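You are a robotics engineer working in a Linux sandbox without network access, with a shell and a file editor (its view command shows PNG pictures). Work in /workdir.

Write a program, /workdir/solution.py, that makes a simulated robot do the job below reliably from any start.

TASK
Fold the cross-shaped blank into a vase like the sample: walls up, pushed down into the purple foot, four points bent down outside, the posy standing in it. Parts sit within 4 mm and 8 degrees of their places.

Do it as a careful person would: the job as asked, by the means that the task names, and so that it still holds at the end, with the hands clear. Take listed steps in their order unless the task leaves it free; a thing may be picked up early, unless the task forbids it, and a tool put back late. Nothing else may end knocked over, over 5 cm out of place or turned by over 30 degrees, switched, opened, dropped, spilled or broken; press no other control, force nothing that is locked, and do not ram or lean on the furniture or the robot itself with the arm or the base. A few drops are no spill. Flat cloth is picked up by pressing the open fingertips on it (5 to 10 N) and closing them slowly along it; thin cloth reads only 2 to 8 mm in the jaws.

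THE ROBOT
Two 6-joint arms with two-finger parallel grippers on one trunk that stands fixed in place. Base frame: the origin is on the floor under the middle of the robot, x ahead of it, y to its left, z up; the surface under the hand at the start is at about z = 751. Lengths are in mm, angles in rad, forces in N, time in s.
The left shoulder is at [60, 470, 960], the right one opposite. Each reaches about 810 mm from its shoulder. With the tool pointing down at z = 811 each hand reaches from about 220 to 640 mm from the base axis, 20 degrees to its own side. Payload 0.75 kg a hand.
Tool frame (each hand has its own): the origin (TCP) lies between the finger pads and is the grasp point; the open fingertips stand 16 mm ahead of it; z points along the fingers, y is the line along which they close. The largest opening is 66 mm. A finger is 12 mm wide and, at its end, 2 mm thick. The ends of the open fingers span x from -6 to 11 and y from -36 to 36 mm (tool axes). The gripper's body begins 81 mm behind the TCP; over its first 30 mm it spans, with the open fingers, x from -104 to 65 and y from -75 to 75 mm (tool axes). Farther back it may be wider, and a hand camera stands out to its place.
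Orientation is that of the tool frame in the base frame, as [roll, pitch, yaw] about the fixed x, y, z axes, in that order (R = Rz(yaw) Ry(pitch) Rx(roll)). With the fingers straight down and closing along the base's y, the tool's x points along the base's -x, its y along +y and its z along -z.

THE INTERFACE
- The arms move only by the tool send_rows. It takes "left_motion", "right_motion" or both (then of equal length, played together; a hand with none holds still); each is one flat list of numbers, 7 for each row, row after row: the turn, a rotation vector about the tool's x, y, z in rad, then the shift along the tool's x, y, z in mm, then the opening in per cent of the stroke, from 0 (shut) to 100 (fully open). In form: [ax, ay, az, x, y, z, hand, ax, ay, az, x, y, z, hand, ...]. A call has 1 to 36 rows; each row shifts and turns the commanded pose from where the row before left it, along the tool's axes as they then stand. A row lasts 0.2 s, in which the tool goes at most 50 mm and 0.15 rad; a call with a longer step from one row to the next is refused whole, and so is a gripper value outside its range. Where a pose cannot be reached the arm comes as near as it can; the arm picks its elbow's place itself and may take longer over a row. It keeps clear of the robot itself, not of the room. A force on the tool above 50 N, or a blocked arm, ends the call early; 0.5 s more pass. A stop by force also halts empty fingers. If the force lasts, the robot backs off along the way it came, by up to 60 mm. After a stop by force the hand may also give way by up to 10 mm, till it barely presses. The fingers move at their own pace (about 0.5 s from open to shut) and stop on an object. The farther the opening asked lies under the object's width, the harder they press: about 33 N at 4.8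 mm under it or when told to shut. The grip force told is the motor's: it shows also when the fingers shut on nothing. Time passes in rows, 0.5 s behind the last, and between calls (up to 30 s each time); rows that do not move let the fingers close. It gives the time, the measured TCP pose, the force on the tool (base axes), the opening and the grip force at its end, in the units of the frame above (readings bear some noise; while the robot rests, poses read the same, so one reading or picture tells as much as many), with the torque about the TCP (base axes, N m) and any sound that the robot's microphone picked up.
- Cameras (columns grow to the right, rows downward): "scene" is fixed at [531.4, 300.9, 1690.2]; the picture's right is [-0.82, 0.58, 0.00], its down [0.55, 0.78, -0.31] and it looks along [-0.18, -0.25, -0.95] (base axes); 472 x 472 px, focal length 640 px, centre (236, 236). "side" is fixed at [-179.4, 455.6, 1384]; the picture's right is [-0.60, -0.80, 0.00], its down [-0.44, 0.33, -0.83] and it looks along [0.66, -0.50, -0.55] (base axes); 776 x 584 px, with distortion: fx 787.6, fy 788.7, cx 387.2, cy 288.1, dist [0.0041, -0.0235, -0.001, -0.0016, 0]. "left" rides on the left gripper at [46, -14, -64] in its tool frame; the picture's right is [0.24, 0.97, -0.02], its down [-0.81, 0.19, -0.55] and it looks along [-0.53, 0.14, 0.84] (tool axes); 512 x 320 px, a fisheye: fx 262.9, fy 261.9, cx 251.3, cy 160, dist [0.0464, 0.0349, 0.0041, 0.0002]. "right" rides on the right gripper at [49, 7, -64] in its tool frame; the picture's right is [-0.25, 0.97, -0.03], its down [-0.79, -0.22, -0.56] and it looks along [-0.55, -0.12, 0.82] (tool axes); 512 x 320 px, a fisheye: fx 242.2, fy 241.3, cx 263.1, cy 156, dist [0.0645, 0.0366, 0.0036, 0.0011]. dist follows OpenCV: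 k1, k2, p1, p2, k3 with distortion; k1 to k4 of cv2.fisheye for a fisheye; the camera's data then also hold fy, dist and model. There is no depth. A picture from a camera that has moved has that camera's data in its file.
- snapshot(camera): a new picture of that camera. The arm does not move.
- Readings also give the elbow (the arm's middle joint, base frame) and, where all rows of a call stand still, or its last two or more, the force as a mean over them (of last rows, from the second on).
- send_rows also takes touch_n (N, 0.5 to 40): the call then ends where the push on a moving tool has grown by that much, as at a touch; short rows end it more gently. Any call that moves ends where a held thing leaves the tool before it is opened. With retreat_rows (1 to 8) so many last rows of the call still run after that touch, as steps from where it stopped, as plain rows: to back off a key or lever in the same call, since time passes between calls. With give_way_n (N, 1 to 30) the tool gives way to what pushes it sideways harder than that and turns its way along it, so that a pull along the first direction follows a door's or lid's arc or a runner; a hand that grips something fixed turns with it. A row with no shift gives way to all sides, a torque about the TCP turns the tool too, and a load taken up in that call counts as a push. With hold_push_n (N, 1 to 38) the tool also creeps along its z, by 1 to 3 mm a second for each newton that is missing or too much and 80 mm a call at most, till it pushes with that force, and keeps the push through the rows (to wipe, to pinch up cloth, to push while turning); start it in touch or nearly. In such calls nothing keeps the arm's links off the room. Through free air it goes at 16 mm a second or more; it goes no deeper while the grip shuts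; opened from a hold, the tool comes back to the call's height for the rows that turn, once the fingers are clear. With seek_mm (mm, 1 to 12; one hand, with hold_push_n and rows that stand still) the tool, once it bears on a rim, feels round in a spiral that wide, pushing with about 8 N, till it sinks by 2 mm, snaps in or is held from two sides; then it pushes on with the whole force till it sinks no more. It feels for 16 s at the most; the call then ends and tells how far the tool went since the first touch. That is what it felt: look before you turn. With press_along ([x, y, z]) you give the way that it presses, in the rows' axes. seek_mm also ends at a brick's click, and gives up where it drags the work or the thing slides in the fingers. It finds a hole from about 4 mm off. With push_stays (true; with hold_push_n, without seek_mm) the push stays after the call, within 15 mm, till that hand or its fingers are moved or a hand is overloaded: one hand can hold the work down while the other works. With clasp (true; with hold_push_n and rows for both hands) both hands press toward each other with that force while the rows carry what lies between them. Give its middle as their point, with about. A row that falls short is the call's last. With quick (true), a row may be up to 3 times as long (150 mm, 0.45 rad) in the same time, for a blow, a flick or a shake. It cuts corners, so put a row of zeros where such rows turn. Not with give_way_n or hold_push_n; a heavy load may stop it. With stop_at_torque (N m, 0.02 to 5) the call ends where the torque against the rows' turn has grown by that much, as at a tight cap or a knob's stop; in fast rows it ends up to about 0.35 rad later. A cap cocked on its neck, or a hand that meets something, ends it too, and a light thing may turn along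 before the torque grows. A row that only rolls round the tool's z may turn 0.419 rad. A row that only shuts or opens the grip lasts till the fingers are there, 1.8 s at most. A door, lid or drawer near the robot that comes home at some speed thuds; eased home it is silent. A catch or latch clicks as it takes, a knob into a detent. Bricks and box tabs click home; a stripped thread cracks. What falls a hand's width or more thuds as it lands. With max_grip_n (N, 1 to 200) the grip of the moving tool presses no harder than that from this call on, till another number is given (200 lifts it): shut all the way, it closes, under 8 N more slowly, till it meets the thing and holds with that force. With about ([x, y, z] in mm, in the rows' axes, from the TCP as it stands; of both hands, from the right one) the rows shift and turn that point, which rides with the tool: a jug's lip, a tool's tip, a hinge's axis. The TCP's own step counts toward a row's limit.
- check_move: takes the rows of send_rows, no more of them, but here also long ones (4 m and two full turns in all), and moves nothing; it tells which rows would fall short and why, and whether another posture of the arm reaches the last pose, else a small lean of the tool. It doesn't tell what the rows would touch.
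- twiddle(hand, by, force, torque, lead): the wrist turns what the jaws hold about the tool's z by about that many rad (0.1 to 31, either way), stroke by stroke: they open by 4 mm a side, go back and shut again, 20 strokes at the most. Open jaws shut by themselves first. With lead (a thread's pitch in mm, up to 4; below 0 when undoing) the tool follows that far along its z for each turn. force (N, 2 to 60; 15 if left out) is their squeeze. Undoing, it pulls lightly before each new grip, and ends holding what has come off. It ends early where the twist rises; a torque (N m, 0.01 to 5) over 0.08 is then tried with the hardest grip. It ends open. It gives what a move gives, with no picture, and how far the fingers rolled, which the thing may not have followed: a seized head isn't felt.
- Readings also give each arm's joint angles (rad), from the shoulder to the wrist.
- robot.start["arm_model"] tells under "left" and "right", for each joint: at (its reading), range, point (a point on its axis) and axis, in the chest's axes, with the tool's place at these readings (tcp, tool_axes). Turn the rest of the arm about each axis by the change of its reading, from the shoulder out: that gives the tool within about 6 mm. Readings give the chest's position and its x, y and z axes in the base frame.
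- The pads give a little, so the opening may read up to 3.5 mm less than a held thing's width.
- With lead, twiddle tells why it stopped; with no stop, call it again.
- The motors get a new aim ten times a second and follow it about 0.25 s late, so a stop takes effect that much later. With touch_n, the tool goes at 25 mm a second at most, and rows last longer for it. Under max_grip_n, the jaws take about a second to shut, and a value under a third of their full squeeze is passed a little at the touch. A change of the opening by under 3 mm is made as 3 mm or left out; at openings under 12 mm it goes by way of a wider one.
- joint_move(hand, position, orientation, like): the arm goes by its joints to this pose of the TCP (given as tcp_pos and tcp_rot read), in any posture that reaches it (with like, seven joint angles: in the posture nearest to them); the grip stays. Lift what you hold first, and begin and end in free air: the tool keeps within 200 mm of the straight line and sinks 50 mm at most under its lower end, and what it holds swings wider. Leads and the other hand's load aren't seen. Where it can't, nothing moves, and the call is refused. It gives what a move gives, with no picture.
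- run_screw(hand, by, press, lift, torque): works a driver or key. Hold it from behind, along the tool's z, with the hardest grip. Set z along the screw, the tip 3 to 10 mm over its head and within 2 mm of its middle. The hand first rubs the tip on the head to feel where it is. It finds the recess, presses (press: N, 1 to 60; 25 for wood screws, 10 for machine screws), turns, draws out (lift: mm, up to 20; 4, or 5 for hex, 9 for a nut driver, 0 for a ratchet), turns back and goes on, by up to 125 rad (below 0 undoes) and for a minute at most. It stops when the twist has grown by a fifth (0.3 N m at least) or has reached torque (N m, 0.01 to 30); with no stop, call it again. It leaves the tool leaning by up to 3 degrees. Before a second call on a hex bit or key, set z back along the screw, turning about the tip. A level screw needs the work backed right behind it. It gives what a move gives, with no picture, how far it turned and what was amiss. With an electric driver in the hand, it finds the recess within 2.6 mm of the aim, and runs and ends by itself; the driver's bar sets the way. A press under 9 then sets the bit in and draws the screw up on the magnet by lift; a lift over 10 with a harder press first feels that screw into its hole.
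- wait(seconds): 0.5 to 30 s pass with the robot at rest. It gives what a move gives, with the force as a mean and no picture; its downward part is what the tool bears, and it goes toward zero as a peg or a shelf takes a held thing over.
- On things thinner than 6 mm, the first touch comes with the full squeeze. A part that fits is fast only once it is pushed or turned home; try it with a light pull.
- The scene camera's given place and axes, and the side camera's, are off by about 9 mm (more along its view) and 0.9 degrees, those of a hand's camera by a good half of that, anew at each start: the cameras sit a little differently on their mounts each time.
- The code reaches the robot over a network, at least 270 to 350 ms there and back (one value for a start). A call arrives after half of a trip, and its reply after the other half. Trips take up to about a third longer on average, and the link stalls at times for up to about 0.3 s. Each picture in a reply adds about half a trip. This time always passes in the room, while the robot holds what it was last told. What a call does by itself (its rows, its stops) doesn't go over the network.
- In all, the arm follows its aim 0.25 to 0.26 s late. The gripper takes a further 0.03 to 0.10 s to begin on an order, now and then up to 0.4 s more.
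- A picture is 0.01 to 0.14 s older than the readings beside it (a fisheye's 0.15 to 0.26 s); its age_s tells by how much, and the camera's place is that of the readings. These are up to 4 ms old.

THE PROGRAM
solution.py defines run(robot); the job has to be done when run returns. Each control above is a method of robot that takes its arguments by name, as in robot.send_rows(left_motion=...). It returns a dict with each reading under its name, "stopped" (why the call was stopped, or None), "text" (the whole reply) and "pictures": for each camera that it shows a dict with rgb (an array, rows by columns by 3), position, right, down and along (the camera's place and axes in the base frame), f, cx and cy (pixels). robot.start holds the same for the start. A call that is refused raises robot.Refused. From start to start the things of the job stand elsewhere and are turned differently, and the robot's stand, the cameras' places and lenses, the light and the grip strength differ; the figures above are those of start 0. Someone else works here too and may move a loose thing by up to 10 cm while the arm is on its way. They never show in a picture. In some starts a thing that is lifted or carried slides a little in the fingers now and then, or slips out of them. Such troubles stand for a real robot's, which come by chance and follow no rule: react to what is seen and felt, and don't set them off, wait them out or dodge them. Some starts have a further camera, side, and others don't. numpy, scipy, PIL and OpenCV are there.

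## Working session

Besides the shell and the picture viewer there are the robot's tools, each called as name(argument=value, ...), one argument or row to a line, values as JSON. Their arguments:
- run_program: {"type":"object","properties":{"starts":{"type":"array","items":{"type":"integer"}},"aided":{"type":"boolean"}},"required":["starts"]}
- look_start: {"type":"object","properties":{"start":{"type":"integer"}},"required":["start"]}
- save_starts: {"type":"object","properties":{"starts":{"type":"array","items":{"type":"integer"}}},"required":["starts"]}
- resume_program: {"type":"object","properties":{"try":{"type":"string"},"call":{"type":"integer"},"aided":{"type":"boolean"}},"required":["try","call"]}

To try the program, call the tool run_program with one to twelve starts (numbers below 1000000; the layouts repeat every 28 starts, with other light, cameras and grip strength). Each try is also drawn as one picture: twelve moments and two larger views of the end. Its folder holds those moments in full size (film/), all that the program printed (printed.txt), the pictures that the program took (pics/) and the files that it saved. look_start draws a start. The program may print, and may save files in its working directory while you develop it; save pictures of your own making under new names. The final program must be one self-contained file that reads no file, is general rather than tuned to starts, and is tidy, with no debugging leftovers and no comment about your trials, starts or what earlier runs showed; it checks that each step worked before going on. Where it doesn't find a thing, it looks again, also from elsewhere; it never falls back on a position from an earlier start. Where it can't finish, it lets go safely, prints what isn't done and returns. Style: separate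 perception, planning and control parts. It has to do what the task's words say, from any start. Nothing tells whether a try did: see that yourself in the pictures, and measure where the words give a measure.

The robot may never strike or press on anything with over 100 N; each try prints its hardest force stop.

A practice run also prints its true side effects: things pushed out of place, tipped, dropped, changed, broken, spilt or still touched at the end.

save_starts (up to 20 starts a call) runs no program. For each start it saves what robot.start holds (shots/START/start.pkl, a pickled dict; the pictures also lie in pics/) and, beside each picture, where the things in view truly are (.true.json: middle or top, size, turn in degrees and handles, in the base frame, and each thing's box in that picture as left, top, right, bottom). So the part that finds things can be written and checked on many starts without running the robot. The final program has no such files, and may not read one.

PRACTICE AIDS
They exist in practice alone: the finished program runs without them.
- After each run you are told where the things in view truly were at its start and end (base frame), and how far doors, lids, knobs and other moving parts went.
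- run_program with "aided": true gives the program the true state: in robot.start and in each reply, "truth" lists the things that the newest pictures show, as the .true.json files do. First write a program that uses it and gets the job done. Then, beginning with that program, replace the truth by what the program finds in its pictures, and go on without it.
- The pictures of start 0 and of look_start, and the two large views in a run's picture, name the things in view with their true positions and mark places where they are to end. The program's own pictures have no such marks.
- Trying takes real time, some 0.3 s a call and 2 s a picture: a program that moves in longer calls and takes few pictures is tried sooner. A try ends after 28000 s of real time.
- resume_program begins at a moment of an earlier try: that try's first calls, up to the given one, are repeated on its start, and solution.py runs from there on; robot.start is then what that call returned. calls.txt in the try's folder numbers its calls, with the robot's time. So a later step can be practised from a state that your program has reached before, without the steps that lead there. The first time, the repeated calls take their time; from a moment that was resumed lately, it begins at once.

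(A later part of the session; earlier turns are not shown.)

```bash
cd /workdir && ls && wc -l src/* && cat src/00_head.py src/10_arm.py
```

```text
dev
fitb.py
geo.py
lib.py
m1.py
m2.py
pics
runs
shots
solution.py
src
start0
t.py
t2.py
t3.py
t4.py
t5.py
t6.py
tools.py
v
  117 src/00_head.py
   53 src/10_arm.py
  281 src/20_vision.py
  159 src/30_shapes.py
   99 src/35_find.py
  160 src/40_control.py
  869 total
"""Fold a cross-shaped card blank into a vase in its purple foot and stand the posy in it.

Parts: geometry, arm model, perception, control, planning, and the job's steps.
Lengths are in mm and angles in rad; a pose is a pair (position, rotation matrix).
"""
import itertools

import cv2
import numpy as np
from scipy.spatial import ConvexHull

# ======================================================================================
# Geometry
# ======================================================================================

DEG = np.pi / 180
QUARTER = np.pi / 2
UP = np.array([0.0, 0.0, 1.0])


class Setback(Exception):
    """A step did not work out."""


def rot_x(a):
    c, s = np.cos(a), np.sin(a)
    return np.array([[1, 0, 0], [0, c, -s], [0, s, c]])


def rot_y(a):
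    c, s = np.cos(a), np.sin(a)
    return np.array([[c, 0, s], [0, 1, 0], [-s, 0, c]])


def rot_z(a):
    c, s = np.cos(a), np.sin(a)
    return np.array([[c, -s, 0], [s, c, 0], [0, 0, 1]])


def turn(vector):
    """Rotation matrix of a rotation vector."""
    return cv2.Rodrigues(np.array(vector, float))[0]


def turn_vector(rot):
    """Rotation vector of a rotation matrix."""
    skew = np.array([rot[2, 1] - rot[1, 2], rot[0, 2] - rot[2, 0], rot[1, 0] - rot[0, 1]]) / 2
    sine, cosine = np.linalg.norm(skew), (np.trace(rot) - 1) / 2
    if sine < 1e-7:
        return skew if cosine > 0 else cv2.Rodrigues(np.array(rot))[0].ravel()
    return skew * np.arctan2(sine, cosine) / sine


def length(v):
    return np.linalg.norm(v, axis=-1)


def unit(v):
    v = np.asarray(v, float)
    return v / np.maximum(length(v), 1e-9)[..., None]


def heading(angle):
    """Level unit vector at a bearing."""
    return np.array([np.cos(angle), np.sin(angle), 0.0])


def bearing(v):
    return np.arctan2(v[1], v[0])


def wrap(angle, period=2 * np.pi):
    return (angle + period / 2) % period - period / 2


def ramp(value, zero, one):
    """0 at `zero`, 1 at `one`, straight between and level beyond."""
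    return np.clip((value - zero) / (one - zero), 0, 1)


def place(pose, points):
    return np.asarray(points, float) @ pose[1].T + pose[0]


def unplace(pose, points):
    return (np.asarray(points, float) - pose[0]) @ pose[1]


def compose(a, b):
    return a[0] + a[1] @ b[0], a[1] @ b[1]


def invert(pose):
    return -pose[0] @ pose[1], pose[1].T


def nudged(pose, change):
    """The pose shifted and turned along its own axes by six small numbers."""
    return compose(pose, (change[:3], turn(change[3:])))


def blend(a, b, share):
    return a[0] + share * (b[0] - a[0]), a[1] @ turn(share * turn_vector(a[1].T @ b[1]))


def tool_axes(pointing, closing):
    """Tool rotation with the fingers along `pointing` that close along `closing`."""
    z = unit(pointing)
    x = unit(np.cross(closing, z))
    return np.column_stack([x, np.cross(z, x), z])


def grid(*ranges):
    """All combinations of the given coordinates, one to a row."""
    return np.array(list(itertools.product(*ranges)), float)


# ======================================================================================
# Arm model
# ======================================================================================

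SIDES = ("left", "right")
SHOULDER = {"left": np.array([60.0, 470.0, 960.0]), "right": np.array([60.0, -470.0, 960.0])}
JOINT_SIGNS = {"left": np.array([-1, 1, 1, -1, 1, -1]), "right": np.ones(6)}
JOINT_MIN = np.array([-3.0, -1.7, 0.40, -2.95, -1.75, -2.95])
JOINT_MAX = np.array([3.0, 1.18, 3.0, 2.95, 2.12, 2.95])
UPPER_ARM, UPPER_ARM_SKEW, FOREARM, HAND = 305.85, 0.196, 300.0, 199.8
FLANGE = np.array([[0.0, 0.0, 1.0], [0.0, 1.0, 0.0], [-1.0, 0.0, 0.0]])
FULL_GAP = 66.0


def arm_links(side, q):
    """Elbow, wrist and tool rotation at the joint angles q."""
    base = rot_z(q[0])
    lean = q[1] + UPPER_ARM_SKEW
    elbow = SHOULDER[side] + base @ [UPPER_ARM * np.sin(lean), 0, UPPER_ARM * np.cos(lean)]
    forearm = base @ rot_y(q[1] + q[2] - QUARTER)
    rot = forearm @ rot_x(q[3]) @ rot_y(q[4]) @ rot_x(q[5]) @ FLANGE
    return elbow, elbow + FOREARM * forearm[:, 0], rot


def tool_pose(side, q):
    _, wrist, rot = arm_links(side, q)
    return wrist + HAND * rot[:, 2], rot


def joint_angles(side, pose, near=None):
    """Joint angles of a tool pose (of the two wrist postures the one nearer to `near`)."""
    wrist = pose[0] - HAND * pose[1][:, 2] - SHOULDER[side]
    span = np.clip(length(wrist), 50, UPPER_ARM + FOREARM - 0.01)
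    at_shoulder = np.arccos((UPPER_ARM**2 + span**2 - FOREARM**2) / (2 * UPPER_ARM * span))
    at_elbow = np.arccos((UPPER_ARM**2 + FOREARM**2 - span**2) / (2 * UPPER_ARM * FOREARM))
    arm = [bearing(wrist),
           np.arctan2(length(wrist[:2]), wrist[2]) - at_shoulder - UPPER_ARM_SKEW,
           np.pi - at_elbow + UPPER_ARM_SKEW]
    m = (rot_z(arm[0]) @ rot_y(arm[1] + arm[2] - QUARTER)).T @ pose[1] @ FLANGE.T
    bend = np.arccos(np.clip(m[0, 0], -1, 1))
    postures = [np.array(arm + [np.arctan2(s * m[1, 0], -s * m[2, 0]), s * bend,
                                np.arctan2(s * m[0, 1], s * m[0, 2])]) for s in (1, -1)]
    if near is None:
        return min(postures, key=lambda q: abs(q[3]))
    postures = [near + wrap(q - near) for q in postures]
    return min(postures, key=lambda q: length(q - near))


def joint_room(q):
    """Distance of a posture from the nearest joint limit; negative where it is out of reach."""
    return min((q - JOINT_MIN).min(), (JOINT_MAX - q).min())
```

```bash
cd /workdir && cat src/20_vision.py src/30_shapes.py
```

```text
# ======================================================================================
# Perception: pictures, edges and least squares
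# ======================================================================================

class Unknown:
    """Numbers that the pictures refine, with a Gaussian prior."""

    def __init__(self, value, spread):
        self.value = np.array(value, float)
        self.prior = self.value.copy()
        self.spread = np.broadcast_to(np.array(spread, float), self.value.shape).copy()


def pose_error(shift, angle):
    return Unknown(np.zeros(6), [shift] * 3 + [angle] * 3)


def told_pose(picture):
    """A camera's pose as its picture tells it."""
    u, _, v = np.linalg.svd(np.array([picture[k] for k in ("right", "down", "along")], float).T)
    return np.array(picture["position"], float), u @ v


def read_pose(reading, side):
    """A tool's pose as the motors tell it."""
    roll, pitch, yaw = reading[side + "_tcp_rot"]
    return np.array(reading[side + "_tcp_pos"], float), rot_z(yaw) @ rot_y(pitch) @ rot_x(roll)


class Lens:
    def __init__(self, picture):
        self.focal = np.array([picture["f"], picture.get("fy", picture["f"])], float)
        self.centre = np.array([picture["cx"], picture["cy"]], float) - 0.5
        self.fisheye = picture.get("model") == "fisheye"
        self.dist = np.array(picture.get("dist", np.zeros(5)), float)

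    def fisheye_gain(self, angle):
        k, square = self.dist, angle * angle
        return 1 + square * (k[0] + square * (k[1] + square * (k[2] + square * k[3])))

    def pixels(self, points):
        """Pixels of points given in the camera's axes."""
        if self.fisheye:
            off_axis = np.maximum(np.hypot(points[..., 0], points[..., 1]), 1e-9)
            angle = np.arctan2(off_axis, points[..., 2])
            flat = points[..., :2] * (angle * self.fisheye_gain(angle) / off_axis)[..., None]
        else:
            k1, k2, p1, p2, k3 = self.dist
            depth = np.maximum(points[..., 2], 1.0)
            x, y = points[..., 0] / depth, points[..., 1] / depth
            r2 = np.minimum(x * x + y * y, 1.0)
            gain = 1 + r2 * (k1 + r2 * (k2 + r2 * k3))
            flat = np.stack([x * gain + 2 * p1 * x * y + p2 * (r2 + 2 * x * x),
                             y * gain + 2 * p2 * x * y + p1 * (r2 + 2 * y * y)], -1)
        return flat * self.focal + self.centre

    def rays(self, pixels):
        """Unit directions of pixels in the camera's axes."""
        flat = (np.asarray(pixels, float) - self.centre) / self.focal
        if not self.fisheye:
            rays = np.concatenate([flat, np.ones_like(flat[..., :1])], -1)
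            for _ in range(4):
                rays[..., :2] += (pixels - self.pixels(rays)) / self.focal
            return unit(rays)
        angle = radius = length(flat)[..., None]
        for _ in range(12):
            angle = radius / self.fisheye_gain(angle)
        return np.concatenate([unit(flat) * np.sin(angle), np.cos(angle)], -1)


class FixedCamera:
    """A camera in the room, which sits a little off its told pose."""

    def __init__(self, name):
        self.name = name
        self.error = pose_error(9, 0.9 * DEG)
        self.unknowns = [self.error]

    def anchor(self, picture, near):
        return told_pose(picture)

    def pose(self, told):
        return nudged(told, self.error.value)


class HandCamera:
    """A camera on a hand: both its mount and the arm's joint readings are a little off."""

    def __init__(self, side, mount):
        self.name = side
        self.told_mount = mount
        self.error = pose_error(5, 0.5 * DEG)
        self.joint_error = Unknown(np.zeros(6), np.array([1.2, 0.8, 0.8, 2.5, 2.5, 2.5]) * DEG)
        self.unknowns = [self.error, self.joint_error]

    def mount(self):
        return nudged(self.told_mount, self.error.value)

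    def anchor(self, picture, near):
        """The joint readings at which a picture was taken."""
        return joint_angles(self.name, compose(told_pose(picture), invert(self.told_mount)), near)

    def pose(self, q):
        return compose(tool_pose(self.name, q + self.joint_error.value), self.mount())


def sample(image, pixels, outside=np.nan):
    """Values of a float picture between its pixels."""
    flat = np.asarray(pixels, np.float32).reshape(-1, 2)
    padded = np.resize(flat, (len(flat) // 1024 + 1, 1024, 2))
    values = cv2.remap(image, padded[..., 0], padded[..., 1], cv2.INTER_LINEAR,
                       borderMode=cv2.BORDER_CONSTANT, borderValue=(outside,) * 4)
    values = values.reshape((-1,) + image.shape[2:])[:len(flat)]
    return values.reshape(np.shape(pixels)[:-1] + image.shape[2:])


def colour_maps(rgb):
    """How well each pixel fits each material (0 to 1), judged against the table's white."""
    logs = np.log(cv2.GaussianBlur(rgb, (0, 0), 0.8) + 12)
    tones = np.dstack([logs.mean(2), (logs[..., 0] + logs[..., 2]) / 2 - logs[..., 1],
                       logs[..., 2] - logs[..., 0]])
    some = tones[::3, ::3].reshape(-1, 3)
    grey = some[(np.abs(some[:, 1]) < 0.11) & (np.abs(some[:, 2]) < 0.3)]
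    grey = grey if len(grey) > 100 else some
    white = np.median(grey[grey[:, 0] > np.percentile(grey[:, 0], 95) - 0.3], axis=0)
    light, magenta, blue = np.moveaxis(tones - white, 2, 0)
    plain = ramp(np.abs(magenta + 0.02), 0.2, 0.12)
    return {
        "board": ramp(light, -0.25, -0.42) * ramp(light, -1.35, -1.1) * plain
        * ramp(blue, -0.25, -0.15),
        "table": ramp(light, -0.55, -0.35) * ramp(np.abs(magenta), 0.1, 0.06),
        "dark": ramp(light, -0.25, -0.45) * plain,
        "black": ramp(light, -0.9, -1.15) * plain,
        "bright": ramp(light, -0.55, -0.35),
        "lilac": ramp(magenta, 0.04, 0.09) * ramp(magenta, 0.33, 0.26) * ramp(blue, -0.3, -0.18),
        "purple": ramp(magenta, 0.24, 0.34) * ramp(blue, -0.18, -0.05),
        "green": ramp(magenta, -0.17, -0.28) * ramp(blue - 1.7 * magenta, -0.05, 0.1),
    }


class View:
    """One picture with its camera's geometry."""

    def __init__(self, camera, picture, near=None, gap=None):
        self.camera = camera
        self.lens = Lens(picture)
        self.anchor = camera.anchor(picture, near)
        self.gap = gap
        self.rgb = cv2.GaussianBlur(np.asarray(picture["rgb"], np.float32), (0, 0), 0.6)
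        self.chroma = (self.rgb @ np.float32([1, -2, 1]))[..., None]
        self.maps = colour_maps(self.rgb)
        self.play = pose_error(0.5, 0.12 * DEG) if gap is not None else pose_error(1e-3, 1e-6)
        self.unknowns = camera.unknowns + [self.play]
        self.clear = np.ones(self.rgb.shape[:2], np.float32)

    def pose(self):
        return nudged(self.camera.pose(self.anchor), self.play.value)

    def project(self, points):
        return self.lens.pixels(unplace(self.pose(), points))

    def on_level(self, pixels, height):
        """Where the rays of pixels meet a level plane."""
        origin, rot = self.pose()
        rays = self.lens.rays(pixels) @ rot.T
        return origin + rays * ((height - origin[2]) / np.minimum(rays[..., 2:], -1e-3))

    def shows(self, material, points):
        """A material's map at points; NaN where they are outside or behind the fingers."""
        pixels = self.project(points)
        hidden = sample(self.clear, pixels, 0) < 0.5
        return np.where(hidden, np.nan, sample(self.maps[material], pixels))


def edge_samples(edges, step):
    """Points along edges (start, end, a point inside); each with one ahead and one inward."""
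    rows = [np.zeros((0, 3, 3))]
    for start, end, inner in np.asarray(edges, float):
        count = max(1, int(length(end - start) / step))
        points = start + np.outer((np.arange(count) + 0.5) / count, end - start)
        rows.append(np.stack([points, points + 0.2 * unit(end - start),
                              points + 0.2 * unit(inner - points)], 1))
    return np.concatenate(rows)


class Outline:
    """The edges of one shape as found in one view, within `span` pixels of where expected."""

    NOISE = 0.6

    def __init__(self, view, shape, span):
        self.view, self.shape, self.span = view, shape, span
        self.unknowns = shape.depends_on(view)
        found = [self.search(edge_samples(edges, shape.STEP), *looks)
                 for edges, *looks in shape.edges(view) if len(edges)]
        found.append((np.zeros((0, 3)), np.zeros((0, 2)), np.zeros((0, 2)), np.zeros((0, 3))))
        self.points, self.pixels, self.normals, self.expected = map(np.concatenate, zip(*found))

    def search(self, samples, image, inside, outside):
        """The best step from `inside` to `outside` (or bright line) across each edge sample."""
        view = self.view
        at, ahead, inward = np.moveaxis(self.shape.pixels(view, samples), 1, 0)
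        normals = unit(ahead - at)[:, ::-1] * [1, -1]
        normals *= np.where(((inward - at) * normals).sum(1) > 0, -1, 1)[:, None]
        offsets = np.arange(-self.span - 3, self.span + 3.1, 0.5)
        line = at[:, None] + normals[:, None] * offsets[:, None]
        colours = sample(image, line)
        member, clear = sample(inside, line, 0), sample(view.clear, line, 0)
        if self.shape.HIDDEN_BY_FINGERS:
            member = member * (clear > 0.5)
        if outside is None:
            level = colours.mean(2)
            contrast = 3 * (level[:, 5:-5] - np.maximum(level[:, :-10], level[:, 10:]))
            fitting = member[:, :-10] * member[:, 10:]
        else:
            contrast = length(colours[:, 3:-7] - colours[:, 7:-3])
            fitting = member[:, :-10] * sample(outside, line, 0)[:, 10:]
            if self.shape.HIDDEN_BY_FINGERS:
                fitting = fitting * (clear[:, 10:] > 0.5)
        before, here, after = contrast[:, :-2], contrast[:, 1:-1], contrast[:, 2:]
        offsets, fitting = offsets[6:-6], fitting[:, 1:-1]
        peak = (here >= before) & (here > after) & (here > 10) & (fitting > 0.35)
        score = np.where(peak, fitting * np.sqrt(np.abs(here)), 0)
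        score = score / (1 + 0.5 * (offsets / self.span) ** 2)
        rows = np.flatnonzero(score.max(1) > 0)
        best = rows, score[rows].argmax(1)
        fine = (before[best] - after[best]) / (before[best] - 2 * here[best] + after[best]) / 4
        pixels = at[rows] + normals[rows] * (offsets[best[1]] + fine)[:, None]
        in_sight = clear[:, clear.shape[1] // 2] > 0.5
        return samples[rows, 0], pixels, normals[rows], samples[in_sight, 0]

    def misfit(self):
        """Distances in pixels between the shape's edges and the found ones."""
        return ((self.shape.pixels(self.view, self.points) - self.pixels) * self.normals).sum(1)

    def matches(self):
        return int((np.abs(self.misfit()) < 1.2).sum())

    def support(self):
        """Share of the edges in sight that were found where the shape has them."""
        return self.matches() / max(len(self.expected), 12)


def adjust(outlines, free, rounds=3):
    """Robust Gauss-Newton fit of the free unknowns; gives each one's standard deviations."""
    ends = np.cumsum([len(u.value) for u in free])
    columns = {id(u): np.arange(end - len(u.value), end) for u, end in zip(free, ends)}
    spread = np.concatenate([u.spread for u in free])
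    for _ in range(rounds):
        normal = np.eye(len(spread))
        slope = np.concatenate([u.value - u.prior for u in free]) / spread
        for outline in outlines:
            own = [u for u in outline.unknowns if id(u) in columns]
            if not own or not len(outline.points):
                continue
            misfit, jacobian = outline.misfit(), []
            for unknown in own:
                for i, step in enumerate(unknown.spread * 1e-4):
                    unknown.value[i] += step
                    jacobian.append((outline.misfit() - misfit) * 1e4)
                    unknown.value[i] -= step
            weight = 1 / (1 + (misfit / max(0.5, outline.span / 5)) ** 2) / Outline.NOISE**2
            jacobian, index = np.array(jacobian), np.concatenate([columns[id(u)] for u in own])
            normal[np.ix_(index, index)] += (jacobian * weight) @ jacobian.T
            slope[index] += (jacobian * weight) @ misfit
        change = np.linalg.solve(normal, slope) * spread
        for unknown in free:
            unknown.value -= change[columns[id(unknown)]]
    deviation = np.sqrt(np.diag(np.linalg.inv(normal))) * spread
    return [deviation[columns[id(u)]] for u in free]


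def fit(pairs, free, spans=(10, 5, 3)):
    """Fit unknowns to (view, shape) pairs, seeking edges in ever narrower bands."""
    for span in spans:
        outlines = [Outline(view, shape, span) for view, shape in pairs]
        for unknown, deviation in zip(free, adjust(outlines, free)):
            unknown.deviation = deviation
    return outlines


# ======================================================================================
# Perception: the shapes of the things
# ======================================================================================

class Solid:
    """A convex body, for the edges that bound it as seen from a point."""

    def __init__(self, corners):
        self.hull = ConvexHull(corners)
        self.middle = self.hull.points.mean(0)
        faces = self.hull.simplices
        self.edges = np.array([[face, other, *np.delete(faces[face], k)]
                               for face, others in enumerate(self.hull.neighbors)
                               for k, other in enumerate(others) if face < other])

    def contour(self, eye):
        facing = self.hull.equations @ np.append(eye, 1) > 0
        ends = self.edges[facing[self.edges[:, 0]] != facing[self.edges[:, 1]], 2:]
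        return [(a, b, self.middle) for a, b in self.hull.points[ends]]


def four_ways(points):
    """Points or edges together with their copies at each quarter turn about the vertical."""
    return np.concatenate([np.asarray(points, float) @ rot_z(k * QUARTER).T for k in range(4)])


def ring(radius, height, count=24):
    return np.array([radius * heading(a) + height * UP for a in np.arange(count) * 2 * np.pi / count])


class Shape:
    """A thing with a position, a yaw and a lean (a level rotation vector)."""

    STEP = 4
    HIDDEN_BY_FINGERS = True

    def __init__(self, position, yaw, height_spread=15.0, lean=(0, 0), lean_spread=0.02 * DEG):
        self.where = Unknown([*position, yaw, *lean],
                             [30, 30, height_spread, 15 * DEG, lean_spread, lean_spread])
        self.unknowns = [self.where]

    @property
    def position(self):
        return self.where.value[:3].copy()

    @property
    def yaw(self):
        return self.where.value[3]

    @property
    def lean(self):
        return length(self.where.value[4:])

    def pose(self):
        return self.position, turn([*self.where.value[4:], 0]) @ rot_z(self.yaw)

    def world(self, points):
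        return place(self.pose(), points)

    def eye(self, view):
        """The camera's position in the shape's own axes."""
        return unplace(self.pose(), view.pose()[0])

    def pixels(self, view, points):
        return view.project(self.world(points))

    def depends_on(self, view):
        return view.unknowns + self.unknowns


class Board(Shape):
    """The folding board; its origin is the middle of its top and its y runs along it."""

    STEP = 10
    HALF = np.array([100.0, 290.0])
    THICKNESS, STAND_HEIGHT = 8.0, 30.0
    SOLID = Solid(grid([-100.2, 100.2], [-290.7, 290.7], [-7.5, -1.5]))

    def edges(self, view):
        return [(self.SOLID.contour(self.eye(view)), view.rgb, view.maps["dark"], view.maps["table"])]


class Foot(Shape):
    """The purple foot; its origin is the middle of its underside."""

    STEP = 2.5
    HEIGHT, RIM, FLOOR = 37.0, 31.4, 2.5
    SOLID = Solid(four_ways([[RIM, RIM, HEIGHT], [39, 0, 15], [30.5, 30.5, 0]]))

    def edges(self, view):
        purple = view.maps["purple"]
        return [(self.SOLID.contour(self.eye(view)), view.chroma, purple, 1 - purple)]


BASE, CREASE, POINT_SHOULDER, TIP, POINT_HALF = 25.6, 100.0, 110.0, 131.0, 24.5


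class Blank(Shape):
    """The flat blank; its origin is the middle of its upper face."""

    RIM = four_ways([[[x0, s * y0, 0], [x1, s * y1, 0], [x0, 0, 0]] for s in (1, -1)
                     for x0, y0, x1, y1 in [(BASE + 3, BASE, CREASE, BASE),
                                            (CREASE + 1, POINT_HALF, POINT_SHOULDER, POINT_HALF),
                                            (POINT_SHOULDER, POINT_HALF, TIP, 0)]])

    @staticmethod
    def covers(points, margin=0.0):
        """Which points (in the blank's axes) lie within the cross."""
        near, far = np.sort(np.abs(points[..., :2]), axis=-1).T
        return ((near < BASE + margin) & (far + 0.85 * near < TIP + 1.3 * margin)).T

    def edges(self, view):
        return [(self.RIM, view.rgb, view.maps["bright"], view.maps["dark"])]


class Fingers:
    """The hand's own fingers as its camera sees them, given in the tool's axes."""

    STEP = 1.5
    HIDDEN_BY_FINGERS = False
    TIP = 15.5
    # Cross-sections of one finger: z, x from, x to, y from, y to (y from its pad).
    SECTIONS = np.array([[15.3, -1.15, 8.6, 0, 2.1], [-42, -21.8, 20.1, 5.8, 27],
                         [-48, -23, 22, 5.8, 36], [-60, -23, 22, 5.8, 39], [-81, -23, 22, 5.8, 34]])

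    @staticmethod
    def section(cut, gap, sign, count=2):
        z, x0, x1, y0, y1 = cut
        return grid(np.linspace(x0, x1, count), sign * (gap / 2 + np.linspace(y0, y1, count)), [z])

    def edges(self, view):
        eye, black = view.camera.mount()[0], view.maps["black"]
        ends = [Solid(np.concatenate([self.section(cut, view.gap, sign) for cut in self.SECTIONS[:2]]))
                for sign in (1, -1)]
        edges = [edge for end in ends for edge in end.contour(eye) if max(edge[0][2], edge[1][2]) > 0]
        return [(edges, view.rgb, black, 1 - black)]

    def pixels(self, view, points):
        return view.lens.pixels(unplace(view.camera.mount(), points))

    def depends_on(self, view):
        return [view.camera.error]

    def mask(self, view):
        """Mark the pixels that the fingers cover."""
        covered = np.zeros(view.clear.shape, np.uint8)
        cuts = np.concatenate([np.linspace(a, b, 4, endpoint=False)
                               for a, b in zip(self.SECTIONS, self.SECTIONS[1:])])
        for sign in (1, -1):
            pixels = self.pixels(view, np.array([self.section(cut, view.gap, sign, 3) for cut in cuts]))
            pixels = np.round(np.clip(pixels, -3000, 3000)).astype(np.int32)
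            for pair in zip(pixels, pixels[1:]):
                cv2.fillConvexPoly(covered, cv2.convexHull(np.concatenate(pair)), 1)
        view.clear = 1 - cv2.dilate(covered, np.ones((7, 7), np.uint8)).astype(np.float32)


FINGERS = Fingers()
```

```bash
cd /workdir && cat src/35_find.py src/40_control.py lib.py tools.py
```

```text
# ======================================================================================
# Perception: finding the things
# ======================================================================================

TABLE_HEIGHT = 751.0
CELL = 4.0
SEARCH_AREA = np.stack(np.meshgrid(np.arange(120, 820, CELL), np.arange(-640, 640, CELL), [0.0],
                                   indexing="ij"), -1)[:, :, 0]


def plan_view(view, material, height):
    """A material's map laid out over the table, for things at one height."""
    return view.shows(material, SEARCH_AREA + height * UP).astype(np.float32)


def best_match(plan, pattern, radius, yaws=(0.0,)):
    """Score, position and yaw at which a plan view is high in a pattern's inside and low round it."""
    steps = np.arange(-int(radius / CELL), int(radius / CELL) + 1) * CELL
    offsets = grid(steps, steps, [0]).reshape(len(steps), len(steps), 3)
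    matches = []
    for yaw in yaws:
        inside, around = pattern(offsets @ rot_z(yaw))
        scores = cv2.filter2D(np.nan_to_num(plan), -1, inside / inside.sum() - around / around.sum())
        cell = np.unravel_index(scores.argmax(), scores.shape)
        matches.append((scores[cell], SEARCH_AREA[cell], yaw))
    return max(matches, key=lambda match: match[0])


def spot_board(view):
    """The board's rough pose from one view, or None."""
    def pattern(points):
        beyond = (np.abs(points[..., :2]) - Board.HALF).max(-1)
        return (beyond < 0) & (beyond > -35), (beyond > 0) & (beyond < 25)

    height = TABLE_HEIGHT + Board.THICKNESS
    plan = plan_view(view, "board", height) - plan_view(view, "table", height)
    score, position, yaw = best_match(plan, pattern, 345, np.arange(-90, 90, 2.5) * DEG)
    return Board(position + height * UP, yaw) if score > 0.6 else None


def spot_blank(view, height):
    """The flat blank's rough pose from one view, or None."""
    def pattern(points):
        return Blank.covers(points), Blank.covers(points, 22) & ~Blank.covers(points)

    plan = plan_view(view, "lilac", height) + plan_view(view, "bright", height)
    score, position, yaw = best_match(plan, pattern, 165, np.arange(-45, 45, 3) * DEG)
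    return Blank(position + height * UP, yaw) if score > 0.8 else None


def agreement(scores):
    """Sum of map values round one half, along the last axis; unseen points count for nothing."""
    return np.nansum(scores - 0.5, axis=-1)


def aim_roughly(view, board, blank, reach):
    """Turn a view by up to `reach` until the board and the blank lie where it shows them."""
    spots = board.world(grid(np.arange(-130, 131, 20), np.arange(-320, 321, 20), [0]))
    on_board = (np.abs(unplace(board.pose(), spots)[:, :2]) < Board.HALF).all(1)
    bare = ~Blank.covers(unplace(blank.pose(), view.on_level(view.project(spots), blank.position[2])))
    card = grid(np.arange(-126, 127, 12), np.arange(-126, 127, 12), [0])
    probes = [(unplace(view.pose(), points), np.where(view.clear > 0.5, image, np.float32(np.nan)))
              for points, image in [(spots[on_board & bare], view.maps["board"]),
                                    (spots[~on_board & bare], 0.35 + 0.65 * view.maps["table"]
                                     - 0.35 * view.maps["board"]),
                                    (blank.world(card[Blank.covers(card)]),
                                     (view.maps["lilac"] + view.maps["bright"]) / 2)]]
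    best = np.zeros(3)
    for step, count in ((reach / 7, 7), (reach / 18, 2)):
        tilts = np.arange(-count, count + 1) * step
        tries = best + grid(tilts, tilts, np.array([-2.5, 0, 2.5]) * step)
        turns = np.array([turn(vector) for vector in tries])
        scores = sum(agreement(sample(image, view.lens.pixels(points @ turns))) for points, image in probes)
        best = tries[scores.argmax()]
    view.play.value[3:] += best


def seat_camera(views):
    """Find how a hand's camera sits on its mount from where its views show the fingers."""
    camera, gap = views[0].camera, views[0].gap
    black = np.min([view.maps["black"] for view in views], axis=0)
    samples = edge_samples(FINGERS.edges(views[0])[0][0], 3)
    samples = samples[samples[:, 0, 2] > -20]
    eye, rot = camera.mount()
    at, ahead, inward = np.moveaxis(samples, 1, 0)
    across = unit(np.cross(ahead - at, at - eye))
    across *= np.sign(((inward - at) * across).sum(1))[:, None]
    best = np.zeros(3)
    for step, count, margin in ((2.0, 9, 1.5), (0.6, 3, 0.7)):
        shifts = np.arange(-count, count + 1) * step
        tries = best + grid(shifts, shifts, shifts)
        inner, outer = (agreement(sample(black, views[0].lens.pixels(
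            (at + sign * margin * across - eye) @ rot - tries[:, None]))) for sign in (1, -1))
        best = tries[(inner - outer).argmax()]
    camera.error.value[:3] += best
    outlines = fit([(view, FINGERS) for view in views], [camera.error], (5, 3))
    return outlines


# ======================================================================================
# Control
# ======================================================================================

class Arm:
    """One arm. It takes true tool poses and makes up for reading errors and joint friction."""

    FRICTION = np.array([0.33, 0.58, 0.55, 0.15, 0.13, 0.3]) * DEG
    MAX_ROWS = 36

    def __init__(self, rig, side):
        self.rig, self.side = rig, side
        start = rig.robot.start
        self.command = read_pose(start, side)
        picture = start["pictures"].get(side) or rig.picture(side)
        self.camera = HandCamera(side, compose(invert(self.command), told_pose(picture)))
        self.opening = min(self.gap, FULL_GAP)
        # How far each joint's command must lead its reading to move it down (0) or up (1).
        self.lead = np.array([-self.FRICTION, self.FRICTION])

    @property
    def gap(self):
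        return self.rig.reading[self.side + "_finger_gap"]

    def readings(self):
        coarse = np.delete(self.rig.reading[self.side + "_joint angles"], 2) * JOINT_SIGNS[self.side]
        if abs(coarse[4]) < 0.1:
            return coarse
        return joint_angles(self.side, read_pose(self.rig.reading, self.side), coarse)

    def joints(self):
        return self.readings() + self.camera.joint_error.value

    def pose(self):
        return tool_pose(self.side, self.joints())

    def strain(self):
        """Each joint's command less its reading."""
        readings = self.readings()
        return joint_angles(self.side, self.command, readings) - readings

    def send(self, commands, openings, **options):
        """Play motor poses as rows."""
        rows = []
        for command, opening in zip(commands, openings):
            shift, rot = compose(invert(self.command), command)
            pieces = int(max(length(shift) / 48, length(turn_vector(rot)) / 0.145)) + 1
            for left in range(pieces, 0, -1):
                step = blend(self.command, command, 1 / left)
                shift, rot = compose(invert(self.command), step)
                rows.append([*turn_vector(rot), *shift, np.clip(100 * opening / FULL_GAP, 0, 100)])
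                self.command = step
            self.command, self.opening = command, opening
        for first in range(0, len(rows), self.MAX_ROWS):
            motion = [float(x) for row in rows[first:first + self.MAX_ROWS] for x in row]
            reply = self.rig.call("send_rows", **{self.side + "_motion": motion}, **options)
            if reply["stopped"] or "out of reach" in reply["text"]:
                self.command = read_pose(reply, self.side)
                raise Setback(f"the {self.side} arm stopped: {reply['stopped'] or 'out of reach'}")

    def drive(self, postures, openings=None, learn=False):
        """Go through true postures, one to a row, with each command leading by the friction."""
        before = self.readings()
        wanted = np.array(postures) - self.camera.joint_error.value
        lead, turning_point = self.strain(), before.copy()
        way, run = np.zeros(6, int), np.zeros(6)
        commands = []
        for q in wanted:
            step = np.where(np.abs(q - turning_point) > 0.04 * DEG, q - turning_point, 0)
            moving = step != 0
            run = np.where(step * run < 0, step, run + step)
            way[moving], turning_point[moving] = step[moving] > 0, q[moving]
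            lead[moving] = self.lead[way, np.arange(6)][moving]
            if not commands:
                commands.append(tool_pose(self.side, before + lead))
            commands.append(tool_pose(self.side, turning_point + lead))
        openings = [self.opening] * len(wanted) if openings is None else list(openings)
        self.send(commands, [self.opening] + openings)
        if learn:
            short = np.clip(turning_point - self.readings(), -0.5 * DEG, 0.5 * DEG) * (run != 0)
            self.lead += 0.4 * short
            self.lead[way, np.arange(6)] += 0.45 * short
            band = np.clip((self.lead[1] - self.lead[0]) / 2, 0.4 * self.FRICTION, 1.8 * self.FRICTION)
            self.lead = self.lead.mean(0) + np.array([-band, band])

    def follow(self, poses, speed=60.0, openings=None, learn=False):
        """Move straight from pose to pose, at `speed` mm a second, easing into the last."""
        postures, gaps = [self.joints()], [self.opening]
        here = self.pose()
        for pose, opening in zip(poses, openings or [self.opening] * len(poses)):
            distance = max(length(pose[0] - here[0]), 200 * length(turn_vector(here[1].T @ pose[1])))
            shares = np.linspace(0, 1, int(distance / (0.2 * speed)) + 2)[1:]
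            gaps += list(gaps[-1] + shares * (opening - gaps[-1]))
            for share in shares:
                postures.append(joint_angles(self.side, blend(here, pose, share), postures[-1]))
            here = pose
        if min(joint_room(q) for q in postures) < min(joint_room(postures[0]), 0) - 0.04:
            raise Setback(f"the way of the {self.side} arm leads out of its reach")
        self.drive(eased(postures), eased(gaps), learn)

    def settle(self, pose, tolerance=0.8):
        """Correct the tool in free air until it is at the pose."""
        for _ in range(5):
            position, rot = self.pose()
            if length(position - pose[0]) < tolerance and length(turn_vector(rot.T @ pose[1])) < tolerance * DEG:
                break
            self.drive([joint_angles(self.side, pose, self.joints())], learn=True)

    def move(self, pose, speed=60.0, tolerance=0.8):
        self.follow([pose], speed, learn=True)
        self.settle(pose, tolerance)

    def swing(self, *postures):
        """Move by the joints through free air."""
        path = [self.joints()]
        for q in postures:
            shift = length(tool_pose(self.side, q)[0] - tool_pose(self.side, path[-1])[0])
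            rows = int(max(shift / 35, np.abs(q - path[-1]).max() / 0.13)) + 1
            path += list(np.linspace(path[-1], q, rows + 1)[1:])
        self.drive(eased(path))

    def grip(self, opening, force=None, rows=3):
        options = {} if force is None else {"max_grip_n": force}
        self.send([self.command] * rows, [opening] * rows, **options)

    def look(self):
        view = View(self.camera, self.rig.picture(self.side), self.readings(), self.gap)
        FINGERS.mask(view)
        return view


def eased(path):
    """A path without its first point, and with its last step spread over three rows."""
    last = path[-1] - path[-2]
    return list(path[1:-1]) + [path[-1] - share * last for share in (0.4, 0.1, 0.0)]


class Rig:
    """The robot with its arms and cameras."""

    def __init__(self, robot):
        self.robot, self.reading = robot, robot.start
        self.arms = {side: Arm(self, side) for side in SIDES}
        self.cameras = [FixedCamera(name) for name in ("scene", "side")
                        if name == "scene" or name in robot.start["pictures"]]

    def call(self, control, **arguments):
        try:
            self.reading = getattr(self.robot, control)(**arguments)
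        except self.robot.Refused as refusal:
            raise Setback(f"{control} was refused: {refusal}") from refusal
        return self.reading

    def picture(self, name):
        return self.robot.snapshot(camera=name)["pictures"][name]

    def overviews(self):
        return [View(camera, self.picture(camera.name)) for camera in self.cameras]


import glob,pickle,sys,time,json
for f in sorted(glob.glob('/workdir/src/*.py')): exec(compile(open(f).read(),f,'exec'))
from PIL import Image
np.set_printoptions(precision=2,suppress=True,linewidth=200)
def draw(view,outlines=(),k=2,pts=None,box=None,gamma=1):
    im=cv2.resize((255*(view.rgb/255)**gamma).astype(np.uint8),None,fx=k,fy=k,interpolation=cv2.INTER_CUBIC)
    cs,_=cv2.findContours(cv2.resize((view.clear<.5).astype(np.uint8),None,fx=k,fy=k),cv2.RETR_LIST,cv2.CHAIN_APPROX_NONE);cv2.drawContours(im,cs,-1,(0,90,200),1)
    def dot(u,c): cv2.circle(im,(int((u[0]+.5)*k),int((u[1]+.5)*k)),1,c,-1)
    for o in outlines:
        if o.view is not view: continue
        for u in o.shape.pixels(view,o.expected): dot(u,(255,0,0))
        for u,m in zip(o.pixels,o.misfit()): dot(u,(0,255,0) if abs(m)<1.2 else (255,200,0))
    if pts is not None:
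        for u in np.clip(view.project(pts),-999,2000): dot(u,(0,255,255))
    if box: im=im[int(box[1]*k):int(box[3]*k),int(box[0]*k):int(box[2]*k)]
    return im
def tile(ims,out,cols=3):
    h=max(i.shape[0] for i in ims);w=max(i.shape[1] for i in ims)
    S=np.zeros((h*((len(ims)+cols-1)//cols),w*min(cols,len(ims)),3),np.uint8)
    for k,i in enumerate(ims): S[k//cols*h:k//cols*h+i.shape[0],k%cols*w:k%cols*w+i.shape[1]]=i
    Image.fromarray(S).save(out)
import numpy as np, cv2, json, pickle
from PIL import Image
def crop(path, box, scale, out):
    im=Image.open(path).convert('RGB').crop(box)
    im=im.resize((int(im.width*scale),int(im.height*scale)),Image.LANCZOS); im.save(out)
def sheet(paths,out,cols=3,scale=1.0):
    ims=[Image.open(p).convert('RGB') if isinstance(p,str) else Image.fromarray(p) for p in paths]
    ims=[i.resize((int(i.width*scale),int(i.height*scale)),Image.LANCZOS) for i in ims]
    w=max(i.width for i in ims);h=max(i.height for i in ims)
    S=Image.new('RGB',(w*cols,h*((len(ims)+cols-1)//cols)))
    for k,i in enumerate(ims): S.paste(i,((k%cols)*w,(k//cols)*h))
    S.save(out)
def truth(s):
    import glob
    T={}
    for f in glob.glob(f'shots/{s}/pics/*.true.json'):
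        for t in json.load(open(f))['things']: T[t['name']]=t
    return T
```

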